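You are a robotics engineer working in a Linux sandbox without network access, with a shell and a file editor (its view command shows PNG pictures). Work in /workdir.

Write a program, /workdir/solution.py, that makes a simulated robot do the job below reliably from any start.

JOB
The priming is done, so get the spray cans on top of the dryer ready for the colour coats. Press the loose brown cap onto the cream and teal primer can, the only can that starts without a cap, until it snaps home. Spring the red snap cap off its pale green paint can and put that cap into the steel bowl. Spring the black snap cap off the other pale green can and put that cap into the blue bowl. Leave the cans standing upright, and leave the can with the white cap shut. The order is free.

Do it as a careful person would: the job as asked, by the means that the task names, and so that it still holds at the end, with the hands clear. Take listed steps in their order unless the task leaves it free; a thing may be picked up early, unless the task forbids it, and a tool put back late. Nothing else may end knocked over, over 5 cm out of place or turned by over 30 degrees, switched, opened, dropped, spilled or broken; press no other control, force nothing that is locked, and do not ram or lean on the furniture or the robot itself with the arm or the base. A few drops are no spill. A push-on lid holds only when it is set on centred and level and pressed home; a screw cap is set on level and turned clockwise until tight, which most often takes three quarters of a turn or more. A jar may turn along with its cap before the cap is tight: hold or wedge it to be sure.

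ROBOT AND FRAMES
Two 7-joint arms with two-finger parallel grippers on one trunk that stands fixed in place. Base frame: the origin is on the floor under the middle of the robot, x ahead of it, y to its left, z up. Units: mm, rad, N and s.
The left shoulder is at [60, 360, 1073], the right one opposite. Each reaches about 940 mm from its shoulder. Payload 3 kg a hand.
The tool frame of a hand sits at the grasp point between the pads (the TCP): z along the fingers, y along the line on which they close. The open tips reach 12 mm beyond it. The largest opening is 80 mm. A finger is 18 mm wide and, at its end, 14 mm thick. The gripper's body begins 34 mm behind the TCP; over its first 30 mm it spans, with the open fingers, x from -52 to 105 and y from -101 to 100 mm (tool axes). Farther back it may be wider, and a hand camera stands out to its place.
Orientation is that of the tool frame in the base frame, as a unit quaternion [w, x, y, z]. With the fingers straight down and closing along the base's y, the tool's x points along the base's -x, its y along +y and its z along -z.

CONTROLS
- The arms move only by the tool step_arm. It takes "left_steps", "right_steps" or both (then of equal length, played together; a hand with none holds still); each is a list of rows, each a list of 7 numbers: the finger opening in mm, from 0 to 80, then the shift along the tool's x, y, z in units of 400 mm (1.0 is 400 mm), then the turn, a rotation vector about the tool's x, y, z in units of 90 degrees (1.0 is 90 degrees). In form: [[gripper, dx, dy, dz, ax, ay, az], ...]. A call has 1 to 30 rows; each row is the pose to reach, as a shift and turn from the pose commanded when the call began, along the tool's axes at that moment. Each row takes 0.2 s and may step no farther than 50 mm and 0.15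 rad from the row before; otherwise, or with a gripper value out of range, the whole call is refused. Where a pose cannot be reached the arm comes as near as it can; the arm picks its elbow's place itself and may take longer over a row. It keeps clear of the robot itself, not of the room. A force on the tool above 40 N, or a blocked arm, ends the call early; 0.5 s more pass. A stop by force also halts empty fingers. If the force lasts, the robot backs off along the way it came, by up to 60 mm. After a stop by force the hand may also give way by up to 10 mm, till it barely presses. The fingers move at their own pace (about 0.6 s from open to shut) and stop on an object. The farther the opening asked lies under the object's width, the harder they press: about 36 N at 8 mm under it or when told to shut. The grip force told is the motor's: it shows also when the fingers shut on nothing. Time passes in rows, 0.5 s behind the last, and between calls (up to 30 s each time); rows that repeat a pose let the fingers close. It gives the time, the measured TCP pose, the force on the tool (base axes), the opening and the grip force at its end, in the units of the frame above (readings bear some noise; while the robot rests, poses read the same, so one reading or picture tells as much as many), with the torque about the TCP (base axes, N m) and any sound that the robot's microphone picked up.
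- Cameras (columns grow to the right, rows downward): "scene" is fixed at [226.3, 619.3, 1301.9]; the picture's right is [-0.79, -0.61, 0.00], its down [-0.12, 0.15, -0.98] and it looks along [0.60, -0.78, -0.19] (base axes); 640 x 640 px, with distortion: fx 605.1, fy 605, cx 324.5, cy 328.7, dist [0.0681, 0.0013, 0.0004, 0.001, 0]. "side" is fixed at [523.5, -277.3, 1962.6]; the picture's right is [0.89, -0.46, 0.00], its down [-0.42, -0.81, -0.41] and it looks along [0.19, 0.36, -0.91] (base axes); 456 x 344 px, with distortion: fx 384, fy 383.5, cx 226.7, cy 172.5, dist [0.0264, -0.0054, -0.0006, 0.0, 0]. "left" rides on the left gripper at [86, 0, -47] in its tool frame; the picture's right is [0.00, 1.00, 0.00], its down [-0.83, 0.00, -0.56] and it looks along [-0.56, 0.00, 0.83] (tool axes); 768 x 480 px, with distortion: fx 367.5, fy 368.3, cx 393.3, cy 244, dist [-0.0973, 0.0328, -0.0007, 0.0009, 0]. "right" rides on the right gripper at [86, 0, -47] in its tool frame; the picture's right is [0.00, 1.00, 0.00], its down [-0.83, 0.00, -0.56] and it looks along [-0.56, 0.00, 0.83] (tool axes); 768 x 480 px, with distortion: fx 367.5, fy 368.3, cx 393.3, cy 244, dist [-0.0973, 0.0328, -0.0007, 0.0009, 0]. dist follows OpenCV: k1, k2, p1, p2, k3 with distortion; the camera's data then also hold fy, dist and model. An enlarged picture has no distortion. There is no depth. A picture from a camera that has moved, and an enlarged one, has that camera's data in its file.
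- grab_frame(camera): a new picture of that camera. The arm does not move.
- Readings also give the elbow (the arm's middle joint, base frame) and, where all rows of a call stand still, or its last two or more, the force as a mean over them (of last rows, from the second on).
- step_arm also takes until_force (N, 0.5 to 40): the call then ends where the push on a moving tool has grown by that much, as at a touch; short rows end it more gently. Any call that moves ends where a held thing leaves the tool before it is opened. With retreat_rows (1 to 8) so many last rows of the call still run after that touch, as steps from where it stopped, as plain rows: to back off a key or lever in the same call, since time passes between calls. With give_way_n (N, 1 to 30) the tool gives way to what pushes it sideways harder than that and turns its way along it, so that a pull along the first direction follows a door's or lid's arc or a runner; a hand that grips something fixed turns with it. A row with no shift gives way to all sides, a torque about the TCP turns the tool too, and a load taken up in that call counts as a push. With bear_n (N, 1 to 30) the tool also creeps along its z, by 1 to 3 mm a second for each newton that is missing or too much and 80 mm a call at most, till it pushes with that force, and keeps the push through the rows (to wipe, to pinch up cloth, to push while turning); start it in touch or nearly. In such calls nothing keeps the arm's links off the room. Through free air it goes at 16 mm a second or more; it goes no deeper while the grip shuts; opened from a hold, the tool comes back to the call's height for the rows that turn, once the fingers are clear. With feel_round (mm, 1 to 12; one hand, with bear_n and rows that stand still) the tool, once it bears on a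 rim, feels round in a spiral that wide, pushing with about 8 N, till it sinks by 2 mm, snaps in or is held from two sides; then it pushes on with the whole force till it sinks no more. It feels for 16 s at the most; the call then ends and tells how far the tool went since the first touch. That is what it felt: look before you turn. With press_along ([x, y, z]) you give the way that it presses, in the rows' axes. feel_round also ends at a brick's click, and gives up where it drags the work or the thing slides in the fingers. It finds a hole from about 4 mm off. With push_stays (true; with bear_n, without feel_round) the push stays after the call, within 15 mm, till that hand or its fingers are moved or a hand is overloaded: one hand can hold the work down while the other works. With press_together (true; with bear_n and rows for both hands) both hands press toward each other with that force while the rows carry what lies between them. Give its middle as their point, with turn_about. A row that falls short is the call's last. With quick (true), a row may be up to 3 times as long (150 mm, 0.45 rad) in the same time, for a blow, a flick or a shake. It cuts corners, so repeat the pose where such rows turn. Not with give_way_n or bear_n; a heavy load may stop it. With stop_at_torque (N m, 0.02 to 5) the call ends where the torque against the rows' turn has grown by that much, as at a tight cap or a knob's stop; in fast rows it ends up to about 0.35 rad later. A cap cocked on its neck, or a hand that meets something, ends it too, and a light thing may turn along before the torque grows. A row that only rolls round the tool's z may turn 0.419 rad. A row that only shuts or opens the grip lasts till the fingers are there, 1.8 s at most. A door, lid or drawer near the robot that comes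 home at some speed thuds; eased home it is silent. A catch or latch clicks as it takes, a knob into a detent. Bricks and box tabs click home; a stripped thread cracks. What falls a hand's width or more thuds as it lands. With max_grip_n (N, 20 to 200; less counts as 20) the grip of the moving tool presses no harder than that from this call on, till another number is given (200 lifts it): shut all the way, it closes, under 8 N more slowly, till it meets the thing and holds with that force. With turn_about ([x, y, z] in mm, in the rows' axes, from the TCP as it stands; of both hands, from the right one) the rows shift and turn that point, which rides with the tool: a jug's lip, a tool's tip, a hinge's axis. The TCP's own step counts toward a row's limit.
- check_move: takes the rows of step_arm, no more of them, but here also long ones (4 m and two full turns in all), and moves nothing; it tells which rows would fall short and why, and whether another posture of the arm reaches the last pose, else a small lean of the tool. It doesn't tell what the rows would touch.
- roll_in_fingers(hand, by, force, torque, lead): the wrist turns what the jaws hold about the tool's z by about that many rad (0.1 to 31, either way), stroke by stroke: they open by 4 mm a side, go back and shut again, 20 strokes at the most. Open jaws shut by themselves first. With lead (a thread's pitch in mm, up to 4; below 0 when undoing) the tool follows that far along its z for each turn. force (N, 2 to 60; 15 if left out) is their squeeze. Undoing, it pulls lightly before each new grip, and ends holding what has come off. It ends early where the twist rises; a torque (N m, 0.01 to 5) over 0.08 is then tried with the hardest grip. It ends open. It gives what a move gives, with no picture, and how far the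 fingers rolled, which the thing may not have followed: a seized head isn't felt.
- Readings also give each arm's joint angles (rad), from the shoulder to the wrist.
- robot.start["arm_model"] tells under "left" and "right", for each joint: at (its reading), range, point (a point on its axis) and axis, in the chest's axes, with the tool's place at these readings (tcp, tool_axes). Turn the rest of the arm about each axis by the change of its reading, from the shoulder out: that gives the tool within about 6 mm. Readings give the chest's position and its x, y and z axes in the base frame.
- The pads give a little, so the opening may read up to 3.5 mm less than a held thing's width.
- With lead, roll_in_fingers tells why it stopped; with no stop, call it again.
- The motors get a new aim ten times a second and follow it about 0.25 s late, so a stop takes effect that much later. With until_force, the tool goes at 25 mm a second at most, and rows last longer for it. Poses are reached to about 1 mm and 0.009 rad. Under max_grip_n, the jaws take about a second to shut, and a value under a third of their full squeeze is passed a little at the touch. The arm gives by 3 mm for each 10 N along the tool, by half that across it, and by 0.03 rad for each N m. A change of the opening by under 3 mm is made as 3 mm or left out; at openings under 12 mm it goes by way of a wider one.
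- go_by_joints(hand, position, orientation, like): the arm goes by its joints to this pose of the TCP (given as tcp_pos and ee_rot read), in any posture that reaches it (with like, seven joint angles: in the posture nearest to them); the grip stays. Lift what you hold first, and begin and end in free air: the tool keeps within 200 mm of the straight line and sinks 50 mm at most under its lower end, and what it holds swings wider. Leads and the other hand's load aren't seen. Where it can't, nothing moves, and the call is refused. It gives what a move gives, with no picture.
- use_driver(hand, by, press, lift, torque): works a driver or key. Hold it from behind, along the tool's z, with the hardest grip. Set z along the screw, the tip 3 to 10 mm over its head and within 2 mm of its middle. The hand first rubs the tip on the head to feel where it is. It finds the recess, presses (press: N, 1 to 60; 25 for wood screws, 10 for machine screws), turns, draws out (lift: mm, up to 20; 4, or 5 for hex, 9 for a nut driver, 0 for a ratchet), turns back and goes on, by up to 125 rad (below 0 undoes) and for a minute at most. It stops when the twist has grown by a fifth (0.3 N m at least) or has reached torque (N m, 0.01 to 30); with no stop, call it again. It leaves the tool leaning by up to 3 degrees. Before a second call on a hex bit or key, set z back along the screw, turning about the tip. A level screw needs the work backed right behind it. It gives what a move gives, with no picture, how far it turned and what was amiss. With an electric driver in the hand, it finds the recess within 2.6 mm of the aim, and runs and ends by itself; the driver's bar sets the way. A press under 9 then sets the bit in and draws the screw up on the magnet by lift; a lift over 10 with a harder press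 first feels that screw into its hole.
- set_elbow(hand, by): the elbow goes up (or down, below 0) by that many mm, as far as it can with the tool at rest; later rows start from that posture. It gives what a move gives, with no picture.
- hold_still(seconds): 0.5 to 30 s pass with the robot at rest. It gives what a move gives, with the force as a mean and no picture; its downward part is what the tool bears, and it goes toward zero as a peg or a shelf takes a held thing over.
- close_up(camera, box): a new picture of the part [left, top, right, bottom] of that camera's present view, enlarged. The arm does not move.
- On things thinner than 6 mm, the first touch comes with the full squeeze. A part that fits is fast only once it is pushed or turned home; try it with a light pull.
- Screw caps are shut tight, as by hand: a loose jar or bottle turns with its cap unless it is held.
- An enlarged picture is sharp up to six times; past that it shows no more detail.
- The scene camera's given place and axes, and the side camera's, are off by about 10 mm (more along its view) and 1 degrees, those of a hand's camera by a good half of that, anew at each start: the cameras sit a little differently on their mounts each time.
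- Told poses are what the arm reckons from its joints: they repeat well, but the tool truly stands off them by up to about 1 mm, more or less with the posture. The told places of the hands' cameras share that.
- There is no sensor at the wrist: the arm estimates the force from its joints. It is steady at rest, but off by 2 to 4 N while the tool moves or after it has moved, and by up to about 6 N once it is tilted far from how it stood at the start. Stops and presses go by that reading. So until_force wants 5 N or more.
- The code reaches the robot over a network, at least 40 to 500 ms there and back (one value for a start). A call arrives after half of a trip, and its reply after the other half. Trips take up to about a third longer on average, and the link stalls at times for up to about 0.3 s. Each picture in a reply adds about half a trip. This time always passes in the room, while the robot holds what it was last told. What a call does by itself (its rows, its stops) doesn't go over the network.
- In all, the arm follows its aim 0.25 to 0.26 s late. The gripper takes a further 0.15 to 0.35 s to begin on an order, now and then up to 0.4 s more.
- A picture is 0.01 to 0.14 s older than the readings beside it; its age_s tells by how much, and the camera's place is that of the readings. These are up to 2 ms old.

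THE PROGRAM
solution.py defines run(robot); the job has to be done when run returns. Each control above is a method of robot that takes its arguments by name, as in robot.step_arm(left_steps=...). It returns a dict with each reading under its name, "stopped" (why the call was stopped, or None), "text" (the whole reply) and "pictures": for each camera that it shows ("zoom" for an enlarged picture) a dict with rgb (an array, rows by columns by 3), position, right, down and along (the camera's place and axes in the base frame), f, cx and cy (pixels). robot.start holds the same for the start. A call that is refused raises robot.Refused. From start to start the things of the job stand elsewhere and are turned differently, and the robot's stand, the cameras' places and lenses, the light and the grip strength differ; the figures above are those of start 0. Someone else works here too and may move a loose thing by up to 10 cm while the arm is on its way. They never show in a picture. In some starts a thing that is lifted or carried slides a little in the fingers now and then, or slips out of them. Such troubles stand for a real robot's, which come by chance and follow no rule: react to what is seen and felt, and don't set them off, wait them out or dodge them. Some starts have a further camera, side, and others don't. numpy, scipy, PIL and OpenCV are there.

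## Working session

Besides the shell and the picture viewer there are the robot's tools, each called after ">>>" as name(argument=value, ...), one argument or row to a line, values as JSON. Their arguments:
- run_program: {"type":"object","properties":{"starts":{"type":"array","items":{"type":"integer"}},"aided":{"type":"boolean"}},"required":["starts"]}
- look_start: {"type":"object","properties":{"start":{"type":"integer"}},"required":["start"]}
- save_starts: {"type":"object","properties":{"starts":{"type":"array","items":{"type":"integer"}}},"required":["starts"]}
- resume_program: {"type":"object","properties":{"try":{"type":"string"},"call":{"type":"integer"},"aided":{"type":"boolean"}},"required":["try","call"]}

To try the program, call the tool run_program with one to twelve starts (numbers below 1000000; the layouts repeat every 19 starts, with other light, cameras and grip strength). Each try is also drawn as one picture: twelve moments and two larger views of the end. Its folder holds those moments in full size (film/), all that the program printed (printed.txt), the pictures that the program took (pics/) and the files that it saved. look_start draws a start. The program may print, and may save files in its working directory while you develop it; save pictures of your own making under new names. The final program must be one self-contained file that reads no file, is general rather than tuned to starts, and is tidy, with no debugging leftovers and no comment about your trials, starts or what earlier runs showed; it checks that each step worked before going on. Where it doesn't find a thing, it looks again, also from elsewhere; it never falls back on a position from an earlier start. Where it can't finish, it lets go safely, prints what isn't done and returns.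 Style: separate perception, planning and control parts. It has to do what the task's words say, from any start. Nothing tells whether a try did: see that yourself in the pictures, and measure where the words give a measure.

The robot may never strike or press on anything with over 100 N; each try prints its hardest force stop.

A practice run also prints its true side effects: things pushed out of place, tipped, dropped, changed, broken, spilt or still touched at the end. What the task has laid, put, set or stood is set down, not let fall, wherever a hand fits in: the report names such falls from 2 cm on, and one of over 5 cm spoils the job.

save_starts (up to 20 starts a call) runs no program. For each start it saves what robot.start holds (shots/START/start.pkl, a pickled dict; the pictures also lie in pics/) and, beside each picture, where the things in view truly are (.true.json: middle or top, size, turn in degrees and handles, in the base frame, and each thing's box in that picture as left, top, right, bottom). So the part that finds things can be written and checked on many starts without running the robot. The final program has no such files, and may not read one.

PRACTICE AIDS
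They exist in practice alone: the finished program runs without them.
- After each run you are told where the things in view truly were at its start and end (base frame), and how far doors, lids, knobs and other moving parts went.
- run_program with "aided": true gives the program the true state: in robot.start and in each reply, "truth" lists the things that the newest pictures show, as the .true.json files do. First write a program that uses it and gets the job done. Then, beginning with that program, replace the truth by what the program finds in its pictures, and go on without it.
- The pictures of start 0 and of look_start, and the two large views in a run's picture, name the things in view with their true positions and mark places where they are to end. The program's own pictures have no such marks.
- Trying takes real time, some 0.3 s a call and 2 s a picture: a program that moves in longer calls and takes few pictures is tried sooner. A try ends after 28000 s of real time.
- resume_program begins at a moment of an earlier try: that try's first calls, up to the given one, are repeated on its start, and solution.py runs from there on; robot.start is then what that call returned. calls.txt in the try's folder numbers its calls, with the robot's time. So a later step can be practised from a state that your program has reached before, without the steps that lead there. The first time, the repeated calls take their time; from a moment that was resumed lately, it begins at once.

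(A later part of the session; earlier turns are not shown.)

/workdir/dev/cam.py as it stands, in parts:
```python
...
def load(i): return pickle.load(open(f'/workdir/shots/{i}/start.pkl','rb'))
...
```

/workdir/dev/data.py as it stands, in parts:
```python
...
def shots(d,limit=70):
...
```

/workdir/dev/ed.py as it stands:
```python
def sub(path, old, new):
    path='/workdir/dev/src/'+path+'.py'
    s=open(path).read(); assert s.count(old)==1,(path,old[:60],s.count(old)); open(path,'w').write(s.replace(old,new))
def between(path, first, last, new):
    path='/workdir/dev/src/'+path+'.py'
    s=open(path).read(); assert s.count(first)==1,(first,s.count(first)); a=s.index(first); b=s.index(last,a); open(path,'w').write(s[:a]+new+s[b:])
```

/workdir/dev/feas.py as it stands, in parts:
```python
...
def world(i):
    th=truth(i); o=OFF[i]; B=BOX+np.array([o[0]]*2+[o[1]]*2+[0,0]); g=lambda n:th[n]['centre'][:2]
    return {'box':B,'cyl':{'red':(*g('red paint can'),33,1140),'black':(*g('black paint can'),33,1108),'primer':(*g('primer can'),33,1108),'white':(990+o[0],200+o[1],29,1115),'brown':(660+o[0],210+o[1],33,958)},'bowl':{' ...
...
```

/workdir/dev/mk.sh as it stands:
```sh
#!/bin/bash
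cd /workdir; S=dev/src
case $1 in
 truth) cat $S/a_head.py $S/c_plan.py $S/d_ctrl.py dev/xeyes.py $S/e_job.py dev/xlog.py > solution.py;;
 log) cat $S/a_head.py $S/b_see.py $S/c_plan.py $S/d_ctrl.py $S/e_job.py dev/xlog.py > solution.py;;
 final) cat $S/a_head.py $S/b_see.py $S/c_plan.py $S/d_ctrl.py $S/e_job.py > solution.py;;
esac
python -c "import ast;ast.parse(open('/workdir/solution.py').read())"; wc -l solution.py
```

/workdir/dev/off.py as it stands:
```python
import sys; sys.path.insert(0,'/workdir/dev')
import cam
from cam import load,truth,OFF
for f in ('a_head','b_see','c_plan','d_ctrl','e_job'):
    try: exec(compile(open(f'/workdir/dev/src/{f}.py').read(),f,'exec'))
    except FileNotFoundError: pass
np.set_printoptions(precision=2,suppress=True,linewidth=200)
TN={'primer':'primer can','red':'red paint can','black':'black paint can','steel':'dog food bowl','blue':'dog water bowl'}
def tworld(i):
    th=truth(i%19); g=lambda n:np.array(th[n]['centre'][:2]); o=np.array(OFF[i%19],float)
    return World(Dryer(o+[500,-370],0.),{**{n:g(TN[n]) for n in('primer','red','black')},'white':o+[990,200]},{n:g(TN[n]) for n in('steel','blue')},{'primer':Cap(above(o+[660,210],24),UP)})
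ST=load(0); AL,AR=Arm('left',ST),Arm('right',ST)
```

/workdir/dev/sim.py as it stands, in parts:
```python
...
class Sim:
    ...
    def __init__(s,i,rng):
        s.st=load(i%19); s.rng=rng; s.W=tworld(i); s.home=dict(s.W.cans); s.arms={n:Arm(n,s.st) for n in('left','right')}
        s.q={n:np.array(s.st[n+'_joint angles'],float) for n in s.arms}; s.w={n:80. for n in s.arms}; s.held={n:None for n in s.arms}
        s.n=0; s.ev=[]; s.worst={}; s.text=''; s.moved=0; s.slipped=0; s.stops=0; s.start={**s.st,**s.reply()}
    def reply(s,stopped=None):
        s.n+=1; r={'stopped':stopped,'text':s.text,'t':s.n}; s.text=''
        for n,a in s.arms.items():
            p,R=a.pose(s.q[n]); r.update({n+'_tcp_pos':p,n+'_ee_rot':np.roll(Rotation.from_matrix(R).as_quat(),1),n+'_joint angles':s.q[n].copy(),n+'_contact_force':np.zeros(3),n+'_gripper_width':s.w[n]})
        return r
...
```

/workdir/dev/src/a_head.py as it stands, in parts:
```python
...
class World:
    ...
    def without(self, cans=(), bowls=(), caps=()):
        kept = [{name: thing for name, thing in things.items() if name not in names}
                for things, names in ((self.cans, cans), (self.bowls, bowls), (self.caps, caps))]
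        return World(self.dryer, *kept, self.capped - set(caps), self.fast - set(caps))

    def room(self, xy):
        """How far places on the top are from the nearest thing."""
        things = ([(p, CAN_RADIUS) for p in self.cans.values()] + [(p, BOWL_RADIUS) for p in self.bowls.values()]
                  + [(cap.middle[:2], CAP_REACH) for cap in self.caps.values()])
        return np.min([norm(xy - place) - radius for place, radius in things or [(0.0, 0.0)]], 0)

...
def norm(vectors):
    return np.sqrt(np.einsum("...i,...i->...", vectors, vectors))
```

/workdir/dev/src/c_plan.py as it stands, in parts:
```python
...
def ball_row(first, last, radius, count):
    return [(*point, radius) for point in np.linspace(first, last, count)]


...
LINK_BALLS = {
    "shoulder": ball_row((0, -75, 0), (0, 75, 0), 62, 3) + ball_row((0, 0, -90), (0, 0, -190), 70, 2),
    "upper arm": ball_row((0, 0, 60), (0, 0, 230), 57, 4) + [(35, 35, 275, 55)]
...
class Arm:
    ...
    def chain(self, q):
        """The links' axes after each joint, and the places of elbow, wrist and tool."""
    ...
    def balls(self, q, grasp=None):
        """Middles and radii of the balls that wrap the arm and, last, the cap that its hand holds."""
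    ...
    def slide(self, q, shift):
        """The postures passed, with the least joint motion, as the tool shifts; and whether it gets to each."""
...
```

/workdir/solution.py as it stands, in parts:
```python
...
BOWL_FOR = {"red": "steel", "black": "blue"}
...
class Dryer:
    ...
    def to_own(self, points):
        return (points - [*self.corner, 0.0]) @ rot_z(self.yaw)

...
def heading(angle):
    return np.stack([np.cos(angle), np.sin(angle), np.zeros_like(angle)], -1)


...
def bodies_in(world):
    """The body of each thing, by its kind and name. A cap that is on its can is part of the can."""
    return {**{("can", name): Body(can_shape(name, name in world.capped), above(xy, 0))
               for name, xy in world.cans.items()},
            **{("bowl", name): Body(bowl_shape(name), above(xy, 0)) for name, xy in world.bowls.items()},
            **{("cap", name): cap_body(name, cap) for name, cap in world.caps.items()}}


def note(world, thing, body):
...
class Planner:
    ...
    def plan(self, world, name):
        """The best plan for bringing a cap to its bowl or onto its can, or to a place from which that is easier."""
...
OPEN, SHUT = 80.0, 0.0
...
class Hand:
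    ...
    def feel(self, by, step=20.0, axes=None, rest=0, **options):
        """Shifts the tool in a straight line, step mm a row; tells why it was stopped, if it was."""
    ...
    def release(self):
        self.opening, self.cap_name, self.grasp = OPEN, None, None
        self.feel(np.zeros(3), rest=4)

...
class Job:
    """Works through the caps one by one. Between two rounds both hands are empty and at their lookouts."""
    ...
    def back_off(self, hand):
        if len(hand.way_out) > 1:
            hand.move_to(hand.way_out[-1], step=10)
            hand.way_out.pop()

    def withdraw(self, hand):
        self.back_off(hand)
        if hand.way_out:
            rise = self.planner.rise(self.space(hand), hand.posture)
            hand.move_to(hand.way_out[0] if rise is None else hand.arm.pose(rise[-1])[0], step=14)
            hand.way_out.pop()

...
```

```bash
cd /workdir && grep -h "out of reach" runs/017_start58/log.txt | cut -c1-330 | sed -n '1p;3p;5p;7p'; python - <<'EOF'
import pickle,numpy as np
np.set_printoptions(precision=2,suppress=True,linewidth=200)
S=pickle.load(open('/workdir/runs/017_start58/shots.pkl','rb'))
for s in S:
    r=s['reply']
    if s['cam']=='left' and (120<s['n']<170 or 250<s['n']<300): print(s['n'],r['left_tcp_pos'],np.array(r['left_joint angles']),'R',np.array(r['right_joint angles']))
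EOF
sed -e 's/  *\[(.primer can.*//' runs/017_start58/log.txt | awk '$1>=270 && $1<=296' | cut -c1-100
```

```text
127 263.7 step_arm left [406.5, -188.2, 1015.7] F [-4.4, 1.1, 2.8] w 80.1 0.1  ['left hand out of reach, approached as far as the arm can: row 20 (row 20: the arm would meet the other arm; short by 13.0 mm and 0.0 rad)'] 
145 319.9 step_arm left [412.0, -189.3, 1013.7] F [-2.5, 1.5, 1.8] w 80.1 0.0  ['left hand out of reach, approached as far as the arm can: row 22 (row 22: the arm would meet the other arm; short by 12.0 mm and 0.0 rad)'] 
165 378.3 step_arm left [408.1, -187.6, 1028.8] F [-2.8, 1.1, 2.3] w 80.1 0.0  ['left hand out of reach, approached as far as the arm can: row 19 (row 19: the arm would meet the other arm; short by 4.0 mm and 0.0 rad)'] 
256 598.5 step_arm left [410.9, -188.2, 1014.9] F [-4.0, 0.1, 2.9] w 80.1 0.2  ['left hand out of reach, approached as far as the arm can: row 23 (row 23: the arm would meet the other arm; short by 13.0 mm and 0.0 rad)'] 
124 [424.9, -9.1, 1210.6] [ 1.39 -0.25 -0.21  2.39 -1.71  1.45 -0.99] R [ 1.75 -1.25 -0.26  1.96 -0.64  2.13  0.61]
135 [270.0, 221.3, 1411.8] [ 1.74 -1.08 -0.29  1.96 -0.57  1.97  0.67] R [ 1.75 -1.25 -0.26  1.96 -0.64  2.13  0.61]
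142 [475.2, -11.1, 1225.4] [ 2.11 -0.36 -0.95  2.31 -1.9   1.56 -1.07] R [ 1.75 -1.25 -0.26  1.96 -0.64  2.13  0.61]
152 [269.8, 223.5, 1413.1] [ 1.75 -1.08 -0.29  1.96 -0.58  1.98  0.68] R [ 1.75 -1.25 -0.26  1.96 -0.64  2.13  0.61]
162 [440.0, -55.8, 1250.1] [-0.41 -0.82  1.22  2.24 -1.07  0.67 -1.21] R [ 1.75 -1.25 -0.26  1.96 -0.64  2.13  0.61]
253 [484.3, 4.6, 1231.7] [-0.07 -0.4   0.94  2.31 -1.57  0.96 -0.99] R [ 1.74 -1.25 -0.26  1.96 -0.64  2.13  0.6 ]
265 [268.8, 222.6, 1413.4] [ 1.91 -1.12 -0.29  1.94 -0.66  2.05  0.78] R [ 1.74 -1.25 -0.26  1.96 -0.64  2.13  0.6 ]
275 [447.8, -208.8, 1257.1] [-0.74 -0.82  1.41  1.92 -1.25  0.21 -1.06] R [ 1.74 -1.25 -0.26  1.96 -0.63  2.13  0.6 ]
280 [405.5, -160.3, 1025.4] [-0.68 -1.13  1.63  2.18 -1.66  0.27 -0.23] R [ 1.74 -1.25 -0.26  1.96 -0.63  2.13  0.6 ]
289 [492.6, -186.2, 1026.0] [-0.97 -1.16  1.71  1.93 -1.78  0.24 -0.13] R [ 0.32 -0.18  0.01  1.92  0.09  1.58  0.45]
270 648.4 go_by_joints left [445.3, 125.6, 1445.1] F [-3.2, -1.1, 1.1] w 80.1 0.0   
271 649.9 go_by_joints left [473.3, 36.4, 1522.7] F [-3.9, 0.7, 2.5] w 80.1 0.1   
272 651.6 go_by_joints left [450.2, -90.2, 1492.0] F [-4.1, 2.0, 2.0] w 80.1 0.0   
273 653.2 go_by_joints left [447.4, -209.2, 1256.7] F [-1.9, 0.0, 2.0] w 80.1 0.1   
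275 654.3 grab_frame left [447.8, -208.8, 1257.1] F [-1.9, 0.1, 1.8] w 80.1 0.1
277 655.7 grab_frame right [275.5, -309.1, 1409.2] F [1.0, 0.7, 1.1] w 79.7 0.1
278 660.6 step_arm left [405.4, -160.3, 1025.3] F [-3.5, 1.1, 2.4] w 80.1 0.1   
280 661.7 grab_frame left [405.5, -160.3, 1025.4] F [-3.4, 1.2, 2.5] w 80.1 0.2
281 663.1 step_arm left [405.0, -162.0, 1025.4] F [-3.0, 1.8, 3.0] w 80.1 0.1   
282 667.5 step_arm left [492.9, -186.5, 1026.0] F [-3.9, -1.2, 3.5] w 80.1 0.0   
283 669.7 step_arm left [492.8, -186.3, 1026.0] F [-3.4, -1.5, 3.6] w 65.3 38.0   
284 671.8 go_by_joints right [282.1, -228.8, 1370.1] F [-0.2, 0.7, 0.6] w 79.7 0.0   
285 673.2 go_by_joints right [344.0, -185.3, 1285.9] F [1.8, 1.0, 0.2] w 79.7 0.1   
286 674.6 go_by_joints right [410.4, -170.0, 1251.3] F [1.2, -0.6, 1.8] w 79.7 0.0   
287 676.1 go_by_joints right [494.8, -187.9, 1194.2] F [-0.5, -0.7, 0.7] w 79.7 0.2   
289 677.2 grab_frame left [492.6, -186.2, 1026.0] F [-4.3, -0.3, 1.9] w 65.1 37.9
291 678.6 grab_frame right [494.9, -187.6, 1194.1] F [0.8, -0.1, 0.7] w 79.7 0.0
292 680.2 step_arm right [495.2, -186.5, 1194.0] F [0.5, 0.1, 0.9] w 79.7 0.0   
294 681.3 grab_frame right [495.2, -186.6, 1194.1] F [0.4, 0.1, 0.7] w 79.7 0.1
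295 682.8 step_arm right [495.0, -187.5, 1194.1] F [1.0, -0.4, 0.3] w 79.7 0.0   
296 686.3 step_arm right [495.0, -186.4, 1127.5] F [0.7, 0.4, 0.8] w 79.7 0.1   
```

```bash
cd /workdir && cat > /tmp/t3.py <<'EOF'
exec(open('/workdir/dev/off.py').read())
import pickle
S={s['n']:s['reply'] for s in pickle.load(open('/workdir/runs/017_start58/shots.pkl','rb'))}
for n,p in ((124,[406.5,-188.2,1015.7]),(142,[412,-189.3,1013.7]),(162,[408.1,-187.6,1028.8]),(253,[410.9,-188.2,1014.9]),(280,[405.5,-160.3,1025.4])):
    r=S[n]; q=AL.slide(np.array(r['left_joint angles']),np.array(p)-r['left_tcp_pos'])[0][-1]
    a,ra=AL.balls(q); b,rb=AR.balls(np.array(r['right_joint angles'])); G=norm(a[:,None]-b)-ra[:,None]-rb; i,j=np.unravel_index(G.argmin(),G.shape)
    print(n,round(G.min()),AL.link_of[i],a[i].round(),ra[i],AR.link_of[j],b[j].round(),rb[j],'wrist',AL.chain(q)[2].round())
EOF
OMP_NUM_THREADS=1 python /tmp/t3.py; grep -l "would meet" runs/*/log.txt
```

```text
124 16 wrist [ 162. -240. 1016.] 46.0 shoulder [ 134. -347. 1073.] 62.0 wrist [ 192. -173. 1081.]
142 18 wrist [ 168. -240. 1015.] 46.0 shoulder [ 134. -347. 1073.] 62.0 wrist [ 197. -170. 1076.]
162 15 wrist [ 164. -236. 1029.] 46.0 shoulder [ 134. -347. 1073.] 62.0 wrist [ 191. -156. 1079.]
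253 18 wrist [ 168. -241. 1014.] 46.0 shoulder [ 134. -347. 1073.] 62.0 wrist [ 195. -167. 1073.]
280 118 hand [ 262. -190. 1043.] 25.0 shoulder [ 134. -348. 1073.] 62.0 wrist [ 215.  -85. 1117.]
runs/017_start58/log.txt
```

```bash
cd /workdir && python - <<'EOF'
import sys; sys.path.insert(0,'/workdir/dev')
from ed import *
sub('c_plan','ball_row((0, -75, 0), (0, 75, 0), 62, 3) + ball_row((0, 0, -90), (0, 0, -190), 70, 2)','ball_row((0, -75, 0), (0, 75, 0), 80, 3) + ball_row((0, 0, -90), (0, 0, -190), 85, 2)')
s=open('dev/sim.py').read()
s=s.replace("s.W=tworld(i); s.home","s.W=tworld(i); s.jitter(); s.home")
s=s.replace("    def reply(s,","""    def jitter(s):
        W=s.W; J=OPT.get('jitter',0)
        for k in ['blue','steel','red','black','primer']*bool(J):
            D,rad,Wo=(W.cans,33,W.without([k])) if k in W.cans else (W.bowls,85,W.without(bowls=[k]))
            for _ in range(50):
                t=D[k]+s.rng.uniform(-J,J,2); own=t-W.dryer.corner
                if Wo.room(t)>rad+(35 if rad==33 else 20) and (own>[125+rad-33,(rad+5 if rad>40 else 35)]).all() and (own<[620-rad,600-rad]).all() and norm(t-[60,0])<max(870,norm(D[k]-[60,0])): D[k]=t; break
    def reply(s,""")
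open('dev/sim.py','w').write(s)
EOF
python - <<'EOF'
exec(open('/workdir/dev/off.py').read())
A=np.array([[*W.dryer.corner]+[v for k in('red','black','primer') for v in W.cans[k]-W.dryer.corner]+[v for k in('steel','blue') for v in W.bowls[k]-W.dryer.corner] for W in map(tworld,range(19))])
print(A.min(0).round()); print(A.max(0).round())
EOF
export OMP_NUM_THREADS=1; (python dev/sim.py "[1,1+19,1+38]" 4 > /tmp/s0.txt 2>&1; python dev/sim.py "range(19)" 4 jitter=50 > /tmp/s1.txt 2>&1 ) & (python dev/sim.py "range(19)" 5 jitter=70 > /tmp/s2.txt 2>&1); wait; cat /tmp/s0.txt /tmp/s1.txt /tmp/s2.txt | cut -c1-230
```

```text
[ 350. -470.  136.   33.  136.  231.  142.  447.  256.   95.  314.  325.]
[ 500. -320.  311.  375.  303.  479.  402.  570.  536.  214.  542.  423.]
Still running in the background as job /tmp/bash_jobs.1000/9c036f4b2c58 (pid 6542).
```

```bash
cat /tmp/s0.txt; cat /tmp/s1.txt /tmp/s2.txt | cut -c1-200 | sed 's/ n[0-9]* / /'
```

```text
1 ok 115s n150 bL10 rL-19 pL25  
20 ok 109s n149 bL10 rL-13 pL23  
39 ok 92s n139 bL9 rL-15 pL22  
0 ok 26s rR5+r bR5 pL27  
1 ok 93s bL15 rL-19 pL29  
2 ok 30s bR23 rR17+r pL26  
3 ok 32s rR14+r bL-3+p pL28  
4 ok 31s rR25 bL10+b pL29  
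5 ok 126s rR0 bR1+r pL29  
6 ok 30s rR22 bR-4+r pL30  
7 ok 65s rR21 bR-26+r pL26  
8 ok 24s rR24 bR8 pL29  
9 ok 24s rR20 bL16 pL28  
10 ok 27s rR25 bL14 pL30  
11 ok 36s rR11+r bR7+b pL29  
12 ok 24s rR21 bL18 pL28  
13 ok 75s rL23 bR-2+r pL29  
14 ok 24s rR25 bL21 pL29  
15 ok 22s rR23 bL18 pL27  
16 ok 38s rR21 bR-8+r pL26  
17 ok 31s rR17+r bR16 pL29  
18 ok 46s rR13+r bL4+p pL29  
0 ok 32s rR17+r bL11 pL28  
1 ok 26s rR25 bR15 pL30  
2 ok 30s bR23 rR17+r pL27  
3 ok 39s rR16+r bR-1+b pL27  
4 ok 39s rR24 bL5+r+b pL29  
5 ok 166s rR-3 bR-5+rA bL12+p pL29  
6 ok 22s rR20 bR7 pL30  
7 ok 35s rR18 bL7+b pL19+b  
8 ok 38s rR23 bR-8+b pL28  
9 ok 56s rR23 bL4+r pL30  
10 ok 22s rR25 bL18 pL29  
11 ok 31s rR12+r bR8 pL26  
12 ok 131s rR21 bL-13A bR1+r pL26  
13 ok 37s rL24 bR-1 pL29  
14 ok 20s rR24 bL23 pL30  
15 ok 30s bL21 rR13+r pL27  
16 ok 31s rR17 bR2+r pL27  
17 ok 29s rR19+r bR12 pL29  
18 ok 53s rR19 bL-9+p pL28  
```

```bash
cd /workdir && cat > dev/xinj.py <<'EOF'

_I=dict(rng=None,moves=0,drops=0,blind=0)
def _rng(j):
    if _I['rng'] is None: _I['rng']=np.random.default_rng(int(j.rig.robot.start['pictures']['left']['rgb'].sum())); _I['drop_at']=_I['rng'].integers(1,4); _I['takes']=0
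    return _I['rng']
_np=Job.next_plan
def _next(j):
    r=_rng(j); W=j.world; plan=_np(j)
    if plan and MOVES and _I['moves']<3 and j.tries[plan.name]==1:
        n=plan.name; k=r.choice([('cap',n),('cap',n),('can',n)] if n=='primer' else [('can',n),('can',n),('bowl',BOWL_FOR[n])]); kind,name=map(str,k)
        rad=85 if kind=='bowl' else 33; xy=W.bowls[name] if kind=='bowl' else W.cans[name] if kind=='can' else W.caps[name].middle[:2]
        for _ in range(200):
            t=xy+r.uniform(45,100)*heading(r.uniform(0,6.3))[:2]; own=W.dryer.to_own(np.append(t,0))[:2]
            if W.without(**{kind+'s':[name]}).room(t)>rad+15 and (own>[100+rad-33,rad+20]).all() and (own<[600-rad,640-rad]).all() and t[0]<max(xy[0]+30,700):
                note(W,(kind,name),replace(bodies_in(W)[kind,name],place=bodies_in(W)[kind,name].place+[*(t-xy),0])); _I['moves']+=1; _I['blind']=int(r.random()<.4)
                print('   INJ move',kind,name,t-xy,'late'*_I['blind']); return _np(j)
    return plan
Job.next_plan=_next
_lk=Job.look
def _look(j,*h):
    if _I['blind']: _I['blind']=0; return set()
    return _lk(j,*h)
Job.look=_look
_tk=Job.take
def _take(j,hand,name,grasp):
    r=_rng(j); _I['takes']+=1
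    if DROPS and _I['takes']==_I['drop_at']:
        hand.cap_name,hand.grasp=name,grasp; j.world=j.world.without(caps=[name]); late=r.random()<.5
        j.back_off(hand) if not late else j.withdraw(hand)
        if not late: hand.feel(r.uniform(0,12)*heading(r.uniform(0,6.3)))
        print('   INJ drop',name,hand.place); hand.grasp=None; hand.release(); hand.opening=SHUT; hand.cap_name,hand.grasp=name,grasp; hand.feel(np.zeros(3),rest=5)
    return _tk(j,hand,name,grasp)
Job.take=_take
EOF
cat >> dev/mk.sh <<'EOF'
if [ "$1" = log ] && [ -n "$2" ]; then echo "$2" >> solution.py; cat dev/xinj.py >> solution.py; fi
EOF
cat > dev/res.py <<'EOF'
import sys,glob,re
for d in sorted(glob.glob('/workdir/runs/'+sys.argv[1]+'*')):
    print(d.split('/')[-1], open(d+'/printed.txt').read()[-int(sys.argv[2]) if len(sys.argv)>2 else 0:])
EOF
dev/mk.sh log "MOVES,DROPS=1,0"
```

```text
2001 solution.py
```

>>> run_program(
  starts=[59,66,67,71,72],
  aided=true,
)

```text
start 59: the program ran to its end; ended at 455 s after 268 calls; force stops 0; side effects: none; picture: runs/018_start59/film.png
truly, at the start (base frame, mm): primer can middle [642.0, 85.0, 1007.0], turned 84.0 degrees; red paint can middle [490.0, -436.0, 1023.0], turned -18.0 degrees; red paint can cap middle [490.0, -436.0, 1116.0], turned -18.0 degrees; dog food bowl middle [886.0, -256.0, 935.0], turned 89.0 degrees; black paint can middle [587.0, -32.0, 1007.0], turned 74.0 degrees; black paint can cap middle [587.0, -32.0, 1084.0], turned 74.0 degrees; dog water bowl middle [730.0, -70.0, 938.0], turned 0.0 degrees; fabric rinse bottle cap middle [485.0, 420.0, 1146.0], turned -48.0 degrees; primer can cap middle [510.0, 110.0, 934.0], turned 0.0 degrees
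truly, at the end (base frame, mm): primer can middle [643.0, 86.0, 1007.0], turned 84.0 degrees; red paint can middle [489.0, -436.0, 1023.0], turned -18.0 degrees; red paint can cap middle [884.0, -257.0, 938.0], turned 85.0 degrees; dog food bowl middle [886.0, -256.0, 935.0], turned 89.0 degrees; black paint can middle [586.0, -32.0, 1007.0], turned 74.0 degrees; black paint can cap middle [733.0, -73.0, 938.0], turned 8.0 degrees; dog water bowl middle [730.0, -70.0, 938.0], turned 0.0 degrees
truly, parts that move: stain spray trigger turns from 0 (shut) to 20 (open) degrees: -0 at the start, -0 to -0 on the way, -0 at the end; dryer door turns from 0 (shut) to 130 (open) degrees: 0 at the start, 0 to 0 on the way, 0 at the end; dryer timer turns from 0 (shut) to 150 (open) degrees: 0 at the start, 0 to 0 on the way, 0 at the end; dryer heat dial turns from 0 (shut) to 100 (open) degrees: 50 at the start, 50 to 50 on the way, 50 at the end; dryer start button slides from 0 (shut) to 4 (open) mm: -0 at the start, -0 to -0 on the way, -0 at the end; washer start button slides from 0 (shut) to 4 (open) mm: -0 at the start, -0 to -0 on the way, -0 at the end; washer power button slides from 0 (shut) to 4 (open) mm: -0 at the start, -0 to -0 on the way, -0 at the end
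   INJ move bowl blue [-3.7 50.8] 
  carry_out 89 black right -0.17 m21
    66 JUMP ('bowl', 'blue') [726.9 -19.  910. ] [730.1 -72.3 910. ]
   INJ move can red [26.  56.1] late
  carry_out 226 red right 0.41 m22
    141 JUMP ('can', 'red') [ 516.8 -380.2  910. ] [ 488.  -436.1  910. ]
   INJ move cap primer [ -6.  -71.7] late
  carry_out 374 primer left 0.26 m30
    225 JUMP ('cap', 'primer') [504.6  38.9 933.4] [508.5 109.8 934. ]
The job is done.
cpu 64

start 66: the program ran to its end; ended at 398 s after 215 calls; force stops 0; side effects: none; picture: runs/018_start66/film.png
truly, at the start (base frame, mm): primer can middle [634.0, 127.0, 1007.0], turned -36.0 degrees; red paint can middle [631.0, -261.0, 1023.0], turned -136.0 degrees; red paint can cap middle [631.0, -261.0, 1116.0], turned -136.0 degrees; dog food bowl middle [830.0, -143.0, 935.0], turned -138.0 degrees; black paint can middle [636.0, 10.0, 1007.0], turned 152.0 degrees; black paint can cap middle [636.0, 10.0, 1084.0], turned 152.0 degrees; dog water bowl middle [896.0, 103.0, 938.0], turned -88.0 degrees; primer can cap middle [610.0, 260.0, 934.0], turned 0.0 degrees
truly, at the end (base frame, mm): primer can middle [634.0, 127.0, 1007.0], turned -36.0 degrees; red paint can middle [630.0, -262.0, 1023.0], turned -136.0 degrees; red paint can cap middle [827.0, -144.0, 938.0], turned -27.0 degrees; dog food bowl middle [830.0, -143.0, 935.0], turned -138.0 degrees; black paint can middle [636.0, 10.0, 1007.0], turned 152.0 degrees; black paint can cap middle [891.0, 103.0, 938.0], turned -66.0 degrees; dog water bowl middle [896.0, 103.0, 938.0], turned -88.0 degrees
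truly, parts that move: dryer door turns from 0 (shut) to 130 (open) degrees: 0 at the start, 0 to 0 on the way, 0 at the end; dryer heat dial turns from 0 (shut) to 100 (open) degrees: 50 at the start, 50 to 50 on the way, 50 at the end; dryer start button slides from 0 (shut) to 4 (open) mm: -0 at the start, -0 to -0 on the way, -0 at the end; dryer timer turns from 0 (shut) to 150 (open) degrees: 0 at the start, 0 to 0 on the way, 0 at the end; washer start button slides from 0 (shut) to 4 (open) mm: -0 at the start, -0 to -0 on the way, -0 at the end; washer power button slides from 0 (shut) to 4 (open) mm: -0 at the start, -0 to -0 on the way, -0 at the end
   INJ move bowl steel [-88.4  -0.8] 
  carry_out 68 red right -0.41 m14
    47 JUMP ('bowl', 'steel') [ 742.2 -144.1  910. ] [ 829.8 -143.2  910. ]
   INJ move bowl blue [-65.5 -16.6] 
  carry_out 200 black left -0.18 m19
    115 JUMP ('bowl', 'blue') [831.4  86.5 910. ] [896.9 103.  910. ]
   INJ move can primer [-71.4 -29.7] late
  carry_out 327 primer left 0.25 m30
    179 OFF ('can', 'primer') [562.1  97.  910. ] [634.0, 127.0, 1007.0]
    190 JUMP ('can', 'primer') [562.1  97.  910. ] [634.1 127.  910. ]
The job is done.
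cpu 65

start 67: the program ran to its end; ended at 545 s after 312 calls; force stops 0; side effects: none; picture: runs/018_start67/film.png
truly, at the start (base frame, mm): primer can middle [700.0, 179.0, 1007.0], turned 24.0 degrees; red paint can middle [504.0, -229.0, 1023.0], turned -176.0 degrees; red paint can cap middle [504.0, -229.0, 1116.0], turned -176.0 degrees; dog food bowl middle [705.0, -221.0, 935.0], turned 147.0 degrees; black paint can middle [537.0, 85.0, 1007.0], turned -130.0 degrees; black paint can cap middle [537.0, 85.0, 1084.0], turned -130.0 degrees; dog water bowl middle [881.0, 53.0, 938.0], turned 176.0 degrees; fabric rinse bottle cap middle [485.0, 520.0, 1146.0], turned -48.0 degrees; bleach jug middle [759.0, 379.0, 1090.0], turned -55.0 degrees; stain spray middle [590.0, 520.0, 1083.0], turned -110.0 degrees; white pressing cloth middle [636.0, 398.0, 995.0], its own corners [[605.0, 239.0, 937.0], [702.0, 389.0, 970.0], [715.0, 544.0, 971.0], [494.0, 466.0, 971.0]], 51% lying open; fabric rinse bottle middle [485.0, 520.0, 1069.0], turned -48.0 degrees; seal conditioner can cap middle [840.0, 200.0, 1091.0], turned 0.0 degrees; primer can cap middle [510.0, 210.0, 934.0], turned 0.0 degrees; laundry detergent jug middle [555.0, 644.0, 1114.0], turned -48.0 degrees; softener bottle middle [885.0, 385.0, 1105.0], turned -60.0 degrees
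truly, at the end (base frame, mm): primer can middle [700.0, 179.0, 1007.0], turned 24.0 degrees; red paint can middle [504.0, -229.0, 1023.0], turned -176.0 degrees; red paint can cap middle [705.0, -223.0, 938.0], turned -86.0 degrees; dog food bowl middle [705.0, -221.0, 935.0], turned 147.0 degrees; black paint can middle [537.0, 85.0, 1007.0], turned -130.0 degrees; black paint can cap middle [864.0, 49.0, 938.0], turned 54.0 degrees; dog water bowl middle [881.0, 53.0, 938.0], turned 176.0 degrees; fabric rinse bottle cap middle [485.0, 520.0, 1146.0], turned -48.0 degrees
truly, parts that move: dryer door turns from 0 (shut) to 130 (open) degrees: 0 at the start, 0 to 0 on the way, 0 at the end; dryer heat dial turns from 0 (shut) to 100 (open) degrees: 50 at the start, 50 to 50 on the way, 50 at the end; dryer start button slides from 0 (shut) to 4 (open) mm: -0 at the start, -0 to -0 on the way, -0 at the end; dryer timer turns from 0 (shut) to 150 (open) degrees: 0 at the start, 0 to 0 on the way, 0 at the end; washer start button slides from 0 (shut) to 4 (open) mm: -0 at the start, -0 to -0 on the way, -0 at the end; washer power button slides from 0 (shut) to 4 (open) mm: -0 at the start, -0 to -0 on the way, -0 at the end
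   INJ move can red [-45.5   3.2] 
  carry_out 86 red right 0.18 m24
    61 JUMP ('can', 'red') [ 459.8 -225.2  910. ] [ 505.7 -228.6  910. ]
   INJ move can black [ 79.4 -53. ] 
  carry_out 229 black left -0.48 m4
  move_can 229 black [-12.  60.]
    138 JUMP ('can', 'black') [617.   32.7 910. ] [536.3  86.4 910. ]
   REFUSED go_by_joints go_by_joints was refused: it found no way there; nothing moved
  move_can 412 black [-69.  -7.]
   INJ move cap primer [ 46.6 -34.1] 
  carry_out 460 primer left 0.20 m24
    263 JUMP ('cap', 'primer') [557.5 176.9 934. ] [511.1 210.6 934. ]
The job is done.
cpu 82

start 71: the program ran to its end; ended at 383 s after 210 calls; force stops 0; side effects: none; picture: runs/018_start71/film.png
truly, at the start (base frame, mm): primer can middle [776.0, 234.0, 1007.0], turned -72.0 degrees; red paint can middle [579.0, -10.0, 1023.0], turned -37.0 degrees; red paint can cap middle [579.0, -10.0, 1116.0], turned -37.0 degrees; dog food bowl middle [761.0, -156.0, 935.0], turned -57.0 degrees; black paint can middle [587.0, 135.0, 1007.0], turned 136.0 degrees; black paint can cap middle [587.0, 135.0, 1084.0], turned 136.0 degrees; dog water bowl middle [743.0, 76.0, 938.0], turned -3.0 degrees; fabric rinse bottle cap middle [535.0, 570.0, 1146.0], turned -48.0 degrees; stain spray trigger middle [651.0, 600.0, 1150.0], turned to -0.0 degrees (shut 0.0, open 20.0); stain spray middle [640.0, 570.0, 1083.0], turned -110.0 degrees; fabric rinse bottle middle [535.0, 570.0, 1069.0], turned -48.0 degrees; white pressing cloth middle [686.0, 448.0, 995.0], its own corners [[655.0, 289.0, 937.0], [752.0, 439.0, 970.0], [765.0, 594.0, 971.0], [544.0, 516.0, 971.0]], 51% lying open; bleach jug middle [809.0, 429.0, 1090.0], turned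 -55.0 degrees; primer can cap middle [560.0, 260.0, 934.0], turned 0.0 degrees; seal conditioner can cap middle [890.0, 250.0, 1091.0], turned 0.0 degrees; laundry detergent jug middle [605.0, 694.0, 1114.0], turned -48.0 degrees
truly, at the end (base frame, mm): primer can middle [776.0, 234.0, 1007.0], turned -72.0 degrees; red paint can middle [578.0, -9.0, 1023.0], turned -38.0 degrees; red paint can cap middle [761.0, -156.0, 938.0], turned 6.0 degrees; dog food bowl middle [761.0, -156.0, 935.0], turned -57.0 degrees; black paint can middle [587.0, 135.0, 1007.0], turned 136.0 degrees; black paint can cap middle [742.0, 75.0, 938.0], turned -170.0 degrees; dog water bowl middle [743.0, 76.0, 938.0], turned -3.0 degrees
truly, parts that move: stain spray trigger turns from 0 (shut) to 20 (open) degrees: -0 at the start, -0 to -0 on the way, -0 at the end; dryer door turns from 0 (shut) to 130 (open) degrees: 0 at the start, 0 to 0 on the way, 0 at the end; dryer heat dial turns from 0 (shut) to 100 (open) degrees: 50 at the start, 50 to 50 on the way, 50 at the end; dryer start button slides from 0 (shut) to 4 (open) mm: -0 at the start, -0 to -0 on the way, -0 at the end; dryer timer turns from 0 (shut) to 150 (open) degrees: 0 at the start, 0 to 0 on the way, 0 at the end; washer start button slides from 0 (shut) to 4 (open) mm: -0 at the start, -0 to -0 on the way, -0 at the end; washer power button slides from 0 (shut) to 4 (open) mm: -0 at the start, -0 to -0 on the way, -0 at the end
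   INJ move bowl steel [-18.  -46.5] 
  carry_out 73 red right 0.17 m25
    49 JUMP ('bowl', 'steel') [ 742.9 -202.6  910. ] [ 760.  -155.2  910. ]
   INJ move can black [-56.6  33.1] 
  carry_out 194 black left 0.10 m23
    114 JUMP ('can', 'black') [530.9 168.  910. ] [587.9 134.7 910. ]
   INJ move can primer [-79.9 -17.1] late
  carry_out 315 primer left -0.10 m29
    178 JUMP ('can', 'primer') [697.  217.7 910. ] [774.4 234.4 910. ]
The job is done.
cpu 59

start 72: the program ran to its end; ended at 419 s after 234 calls; force stops 0; side effects: none; picture: runs/018_start72/film.png
truly, at the start (base frame, mm): primer can middle [897.0, 192.0, 1007.0], turned -28.0 degrees; red paint can middle [669.0, -262.0, 1023.0], turned -97.0 degrees; red paint can cap middle [669.0, -262.0, 1116.0], turned -97.0 degrees; dog food bowl middle [853.0, -220.0, 935.0], turned 175.0 degrees; black paint can middle [636.0, 34.0, 1007.0], turned -12.0 degrees; black paint can cap middle [636.0, 34.0, 1084.0], turned -12.0 degrees; dog water bowl middle [814.0, -6.0, 938.0], turned -93.0 degrees; fabric rinse bottle cap middle [635.0, 520.0, 1146.0], turned -48.0 degrees; primer can cap middle [660.0, 210.0, 934.0], turned 0.0 degrees; fabric rinse bottle middle [635.0, 520.0, 1069.0], turned -48.0 degrees; stain spray trigger middle [751.0, 550.0, 1150.0], turned to -0.0 degrees (shut 0.0, open 20.0); white pressing cloth middle [786.0, 398.0, 995.0], its own corners [[755.0, 239.0, 937.0], [852.0, 389.0, 970.0], [865.0, 544.0, 971.0], [644.0, 466.0, 971.0]], 51% lying open; stain spray middle [740.0, 520.0, 1083.0], turned -110.0 degrees; bleach jug middle [909.0, 379.0, 1090.0], turned -55.0 degrees; seal conditioner can cap middle [990.0, 200.0, 1091.0], turned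 0.0 degrees
truly, at the end (base frame, mm): primer can middle [896.0, 191.0, 1007.0], turned -28.0 degrees; red paint can middle [669.0, -263.0, 1023.0], turned -97.0 degrees; red paint can cap middle [854.0, -225.0, 938.0], turned -119.0 degrees; dog food bowl middle [853.0, -220.0, 935.0], turned 175.0 degrees; black paint can middle [635.0, 33.0, 1007.0], turned -12.0 degrees; black paint can cap middle [815.0, -2.0, 938.0], turned 99.0 degrees; dog water bowl middle [814.0, -6.0, 938.0], turned -93.0 degrees
truly, parts that move: stain spray trigger turns from 0 (shut) to 20 (open) degrees: -0 at the start, -0 to -0 on the way, -0 at the end; dryer door turns from 0 (shut) to 130 (open) degrees: 0 at the start, 0 to 0 on the way, 0 at the end; dryer heat dial turns from 0 (shut) to 100 (open) degrees: 50 at the start, 50 to 50 on the way, 50 at the end; dryer start button slides from 0 (shut) to 4 (open) mm: -0 at the start, -0 to -0 on the way, -0 at the end; dryer timer turns from 0 (shut) to 150 (open) degrees: 0 at the start, 0 to 0 on the way, 0 at the end; washer start button slides from 0 (shut) to 4 (open) mm: -0 at the start, -0 to -0 on the way, -0 at the end; washer power button slides from 0 (shut) to 4 (open) mm: -0 at the start, -0 to -0 on the way, -0 at the end
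   INJ move can red [-31.3  76.8] late
  carry_out 68 red right 0.22 m22
    46 JUMP ('can', 'red') [ 637.1 -186.1  910. ] [ 666.2 -264.   910. ]
   INJ move can black [ 41.1 -77.1] 
  carry_out 199 black left -0.32 m13
    119 JUMP ('can', 'black') [676.9 -44.2 910. ] [636.5  32.3 910. ]
   INJ move cap primer [-20.  -85.5] late
  carry_out 330 primer left 0.73 m27
    188 JUMP ('cap', 'primer') [639.6 123.2 934. ] [660.2 208.8 934. ]
The job is done.
cpu 63
```

```bash
cd /workdir && dev/mk.sh log "MOVES,DROPS=0,1"
```

```text
2001 solution.py
```

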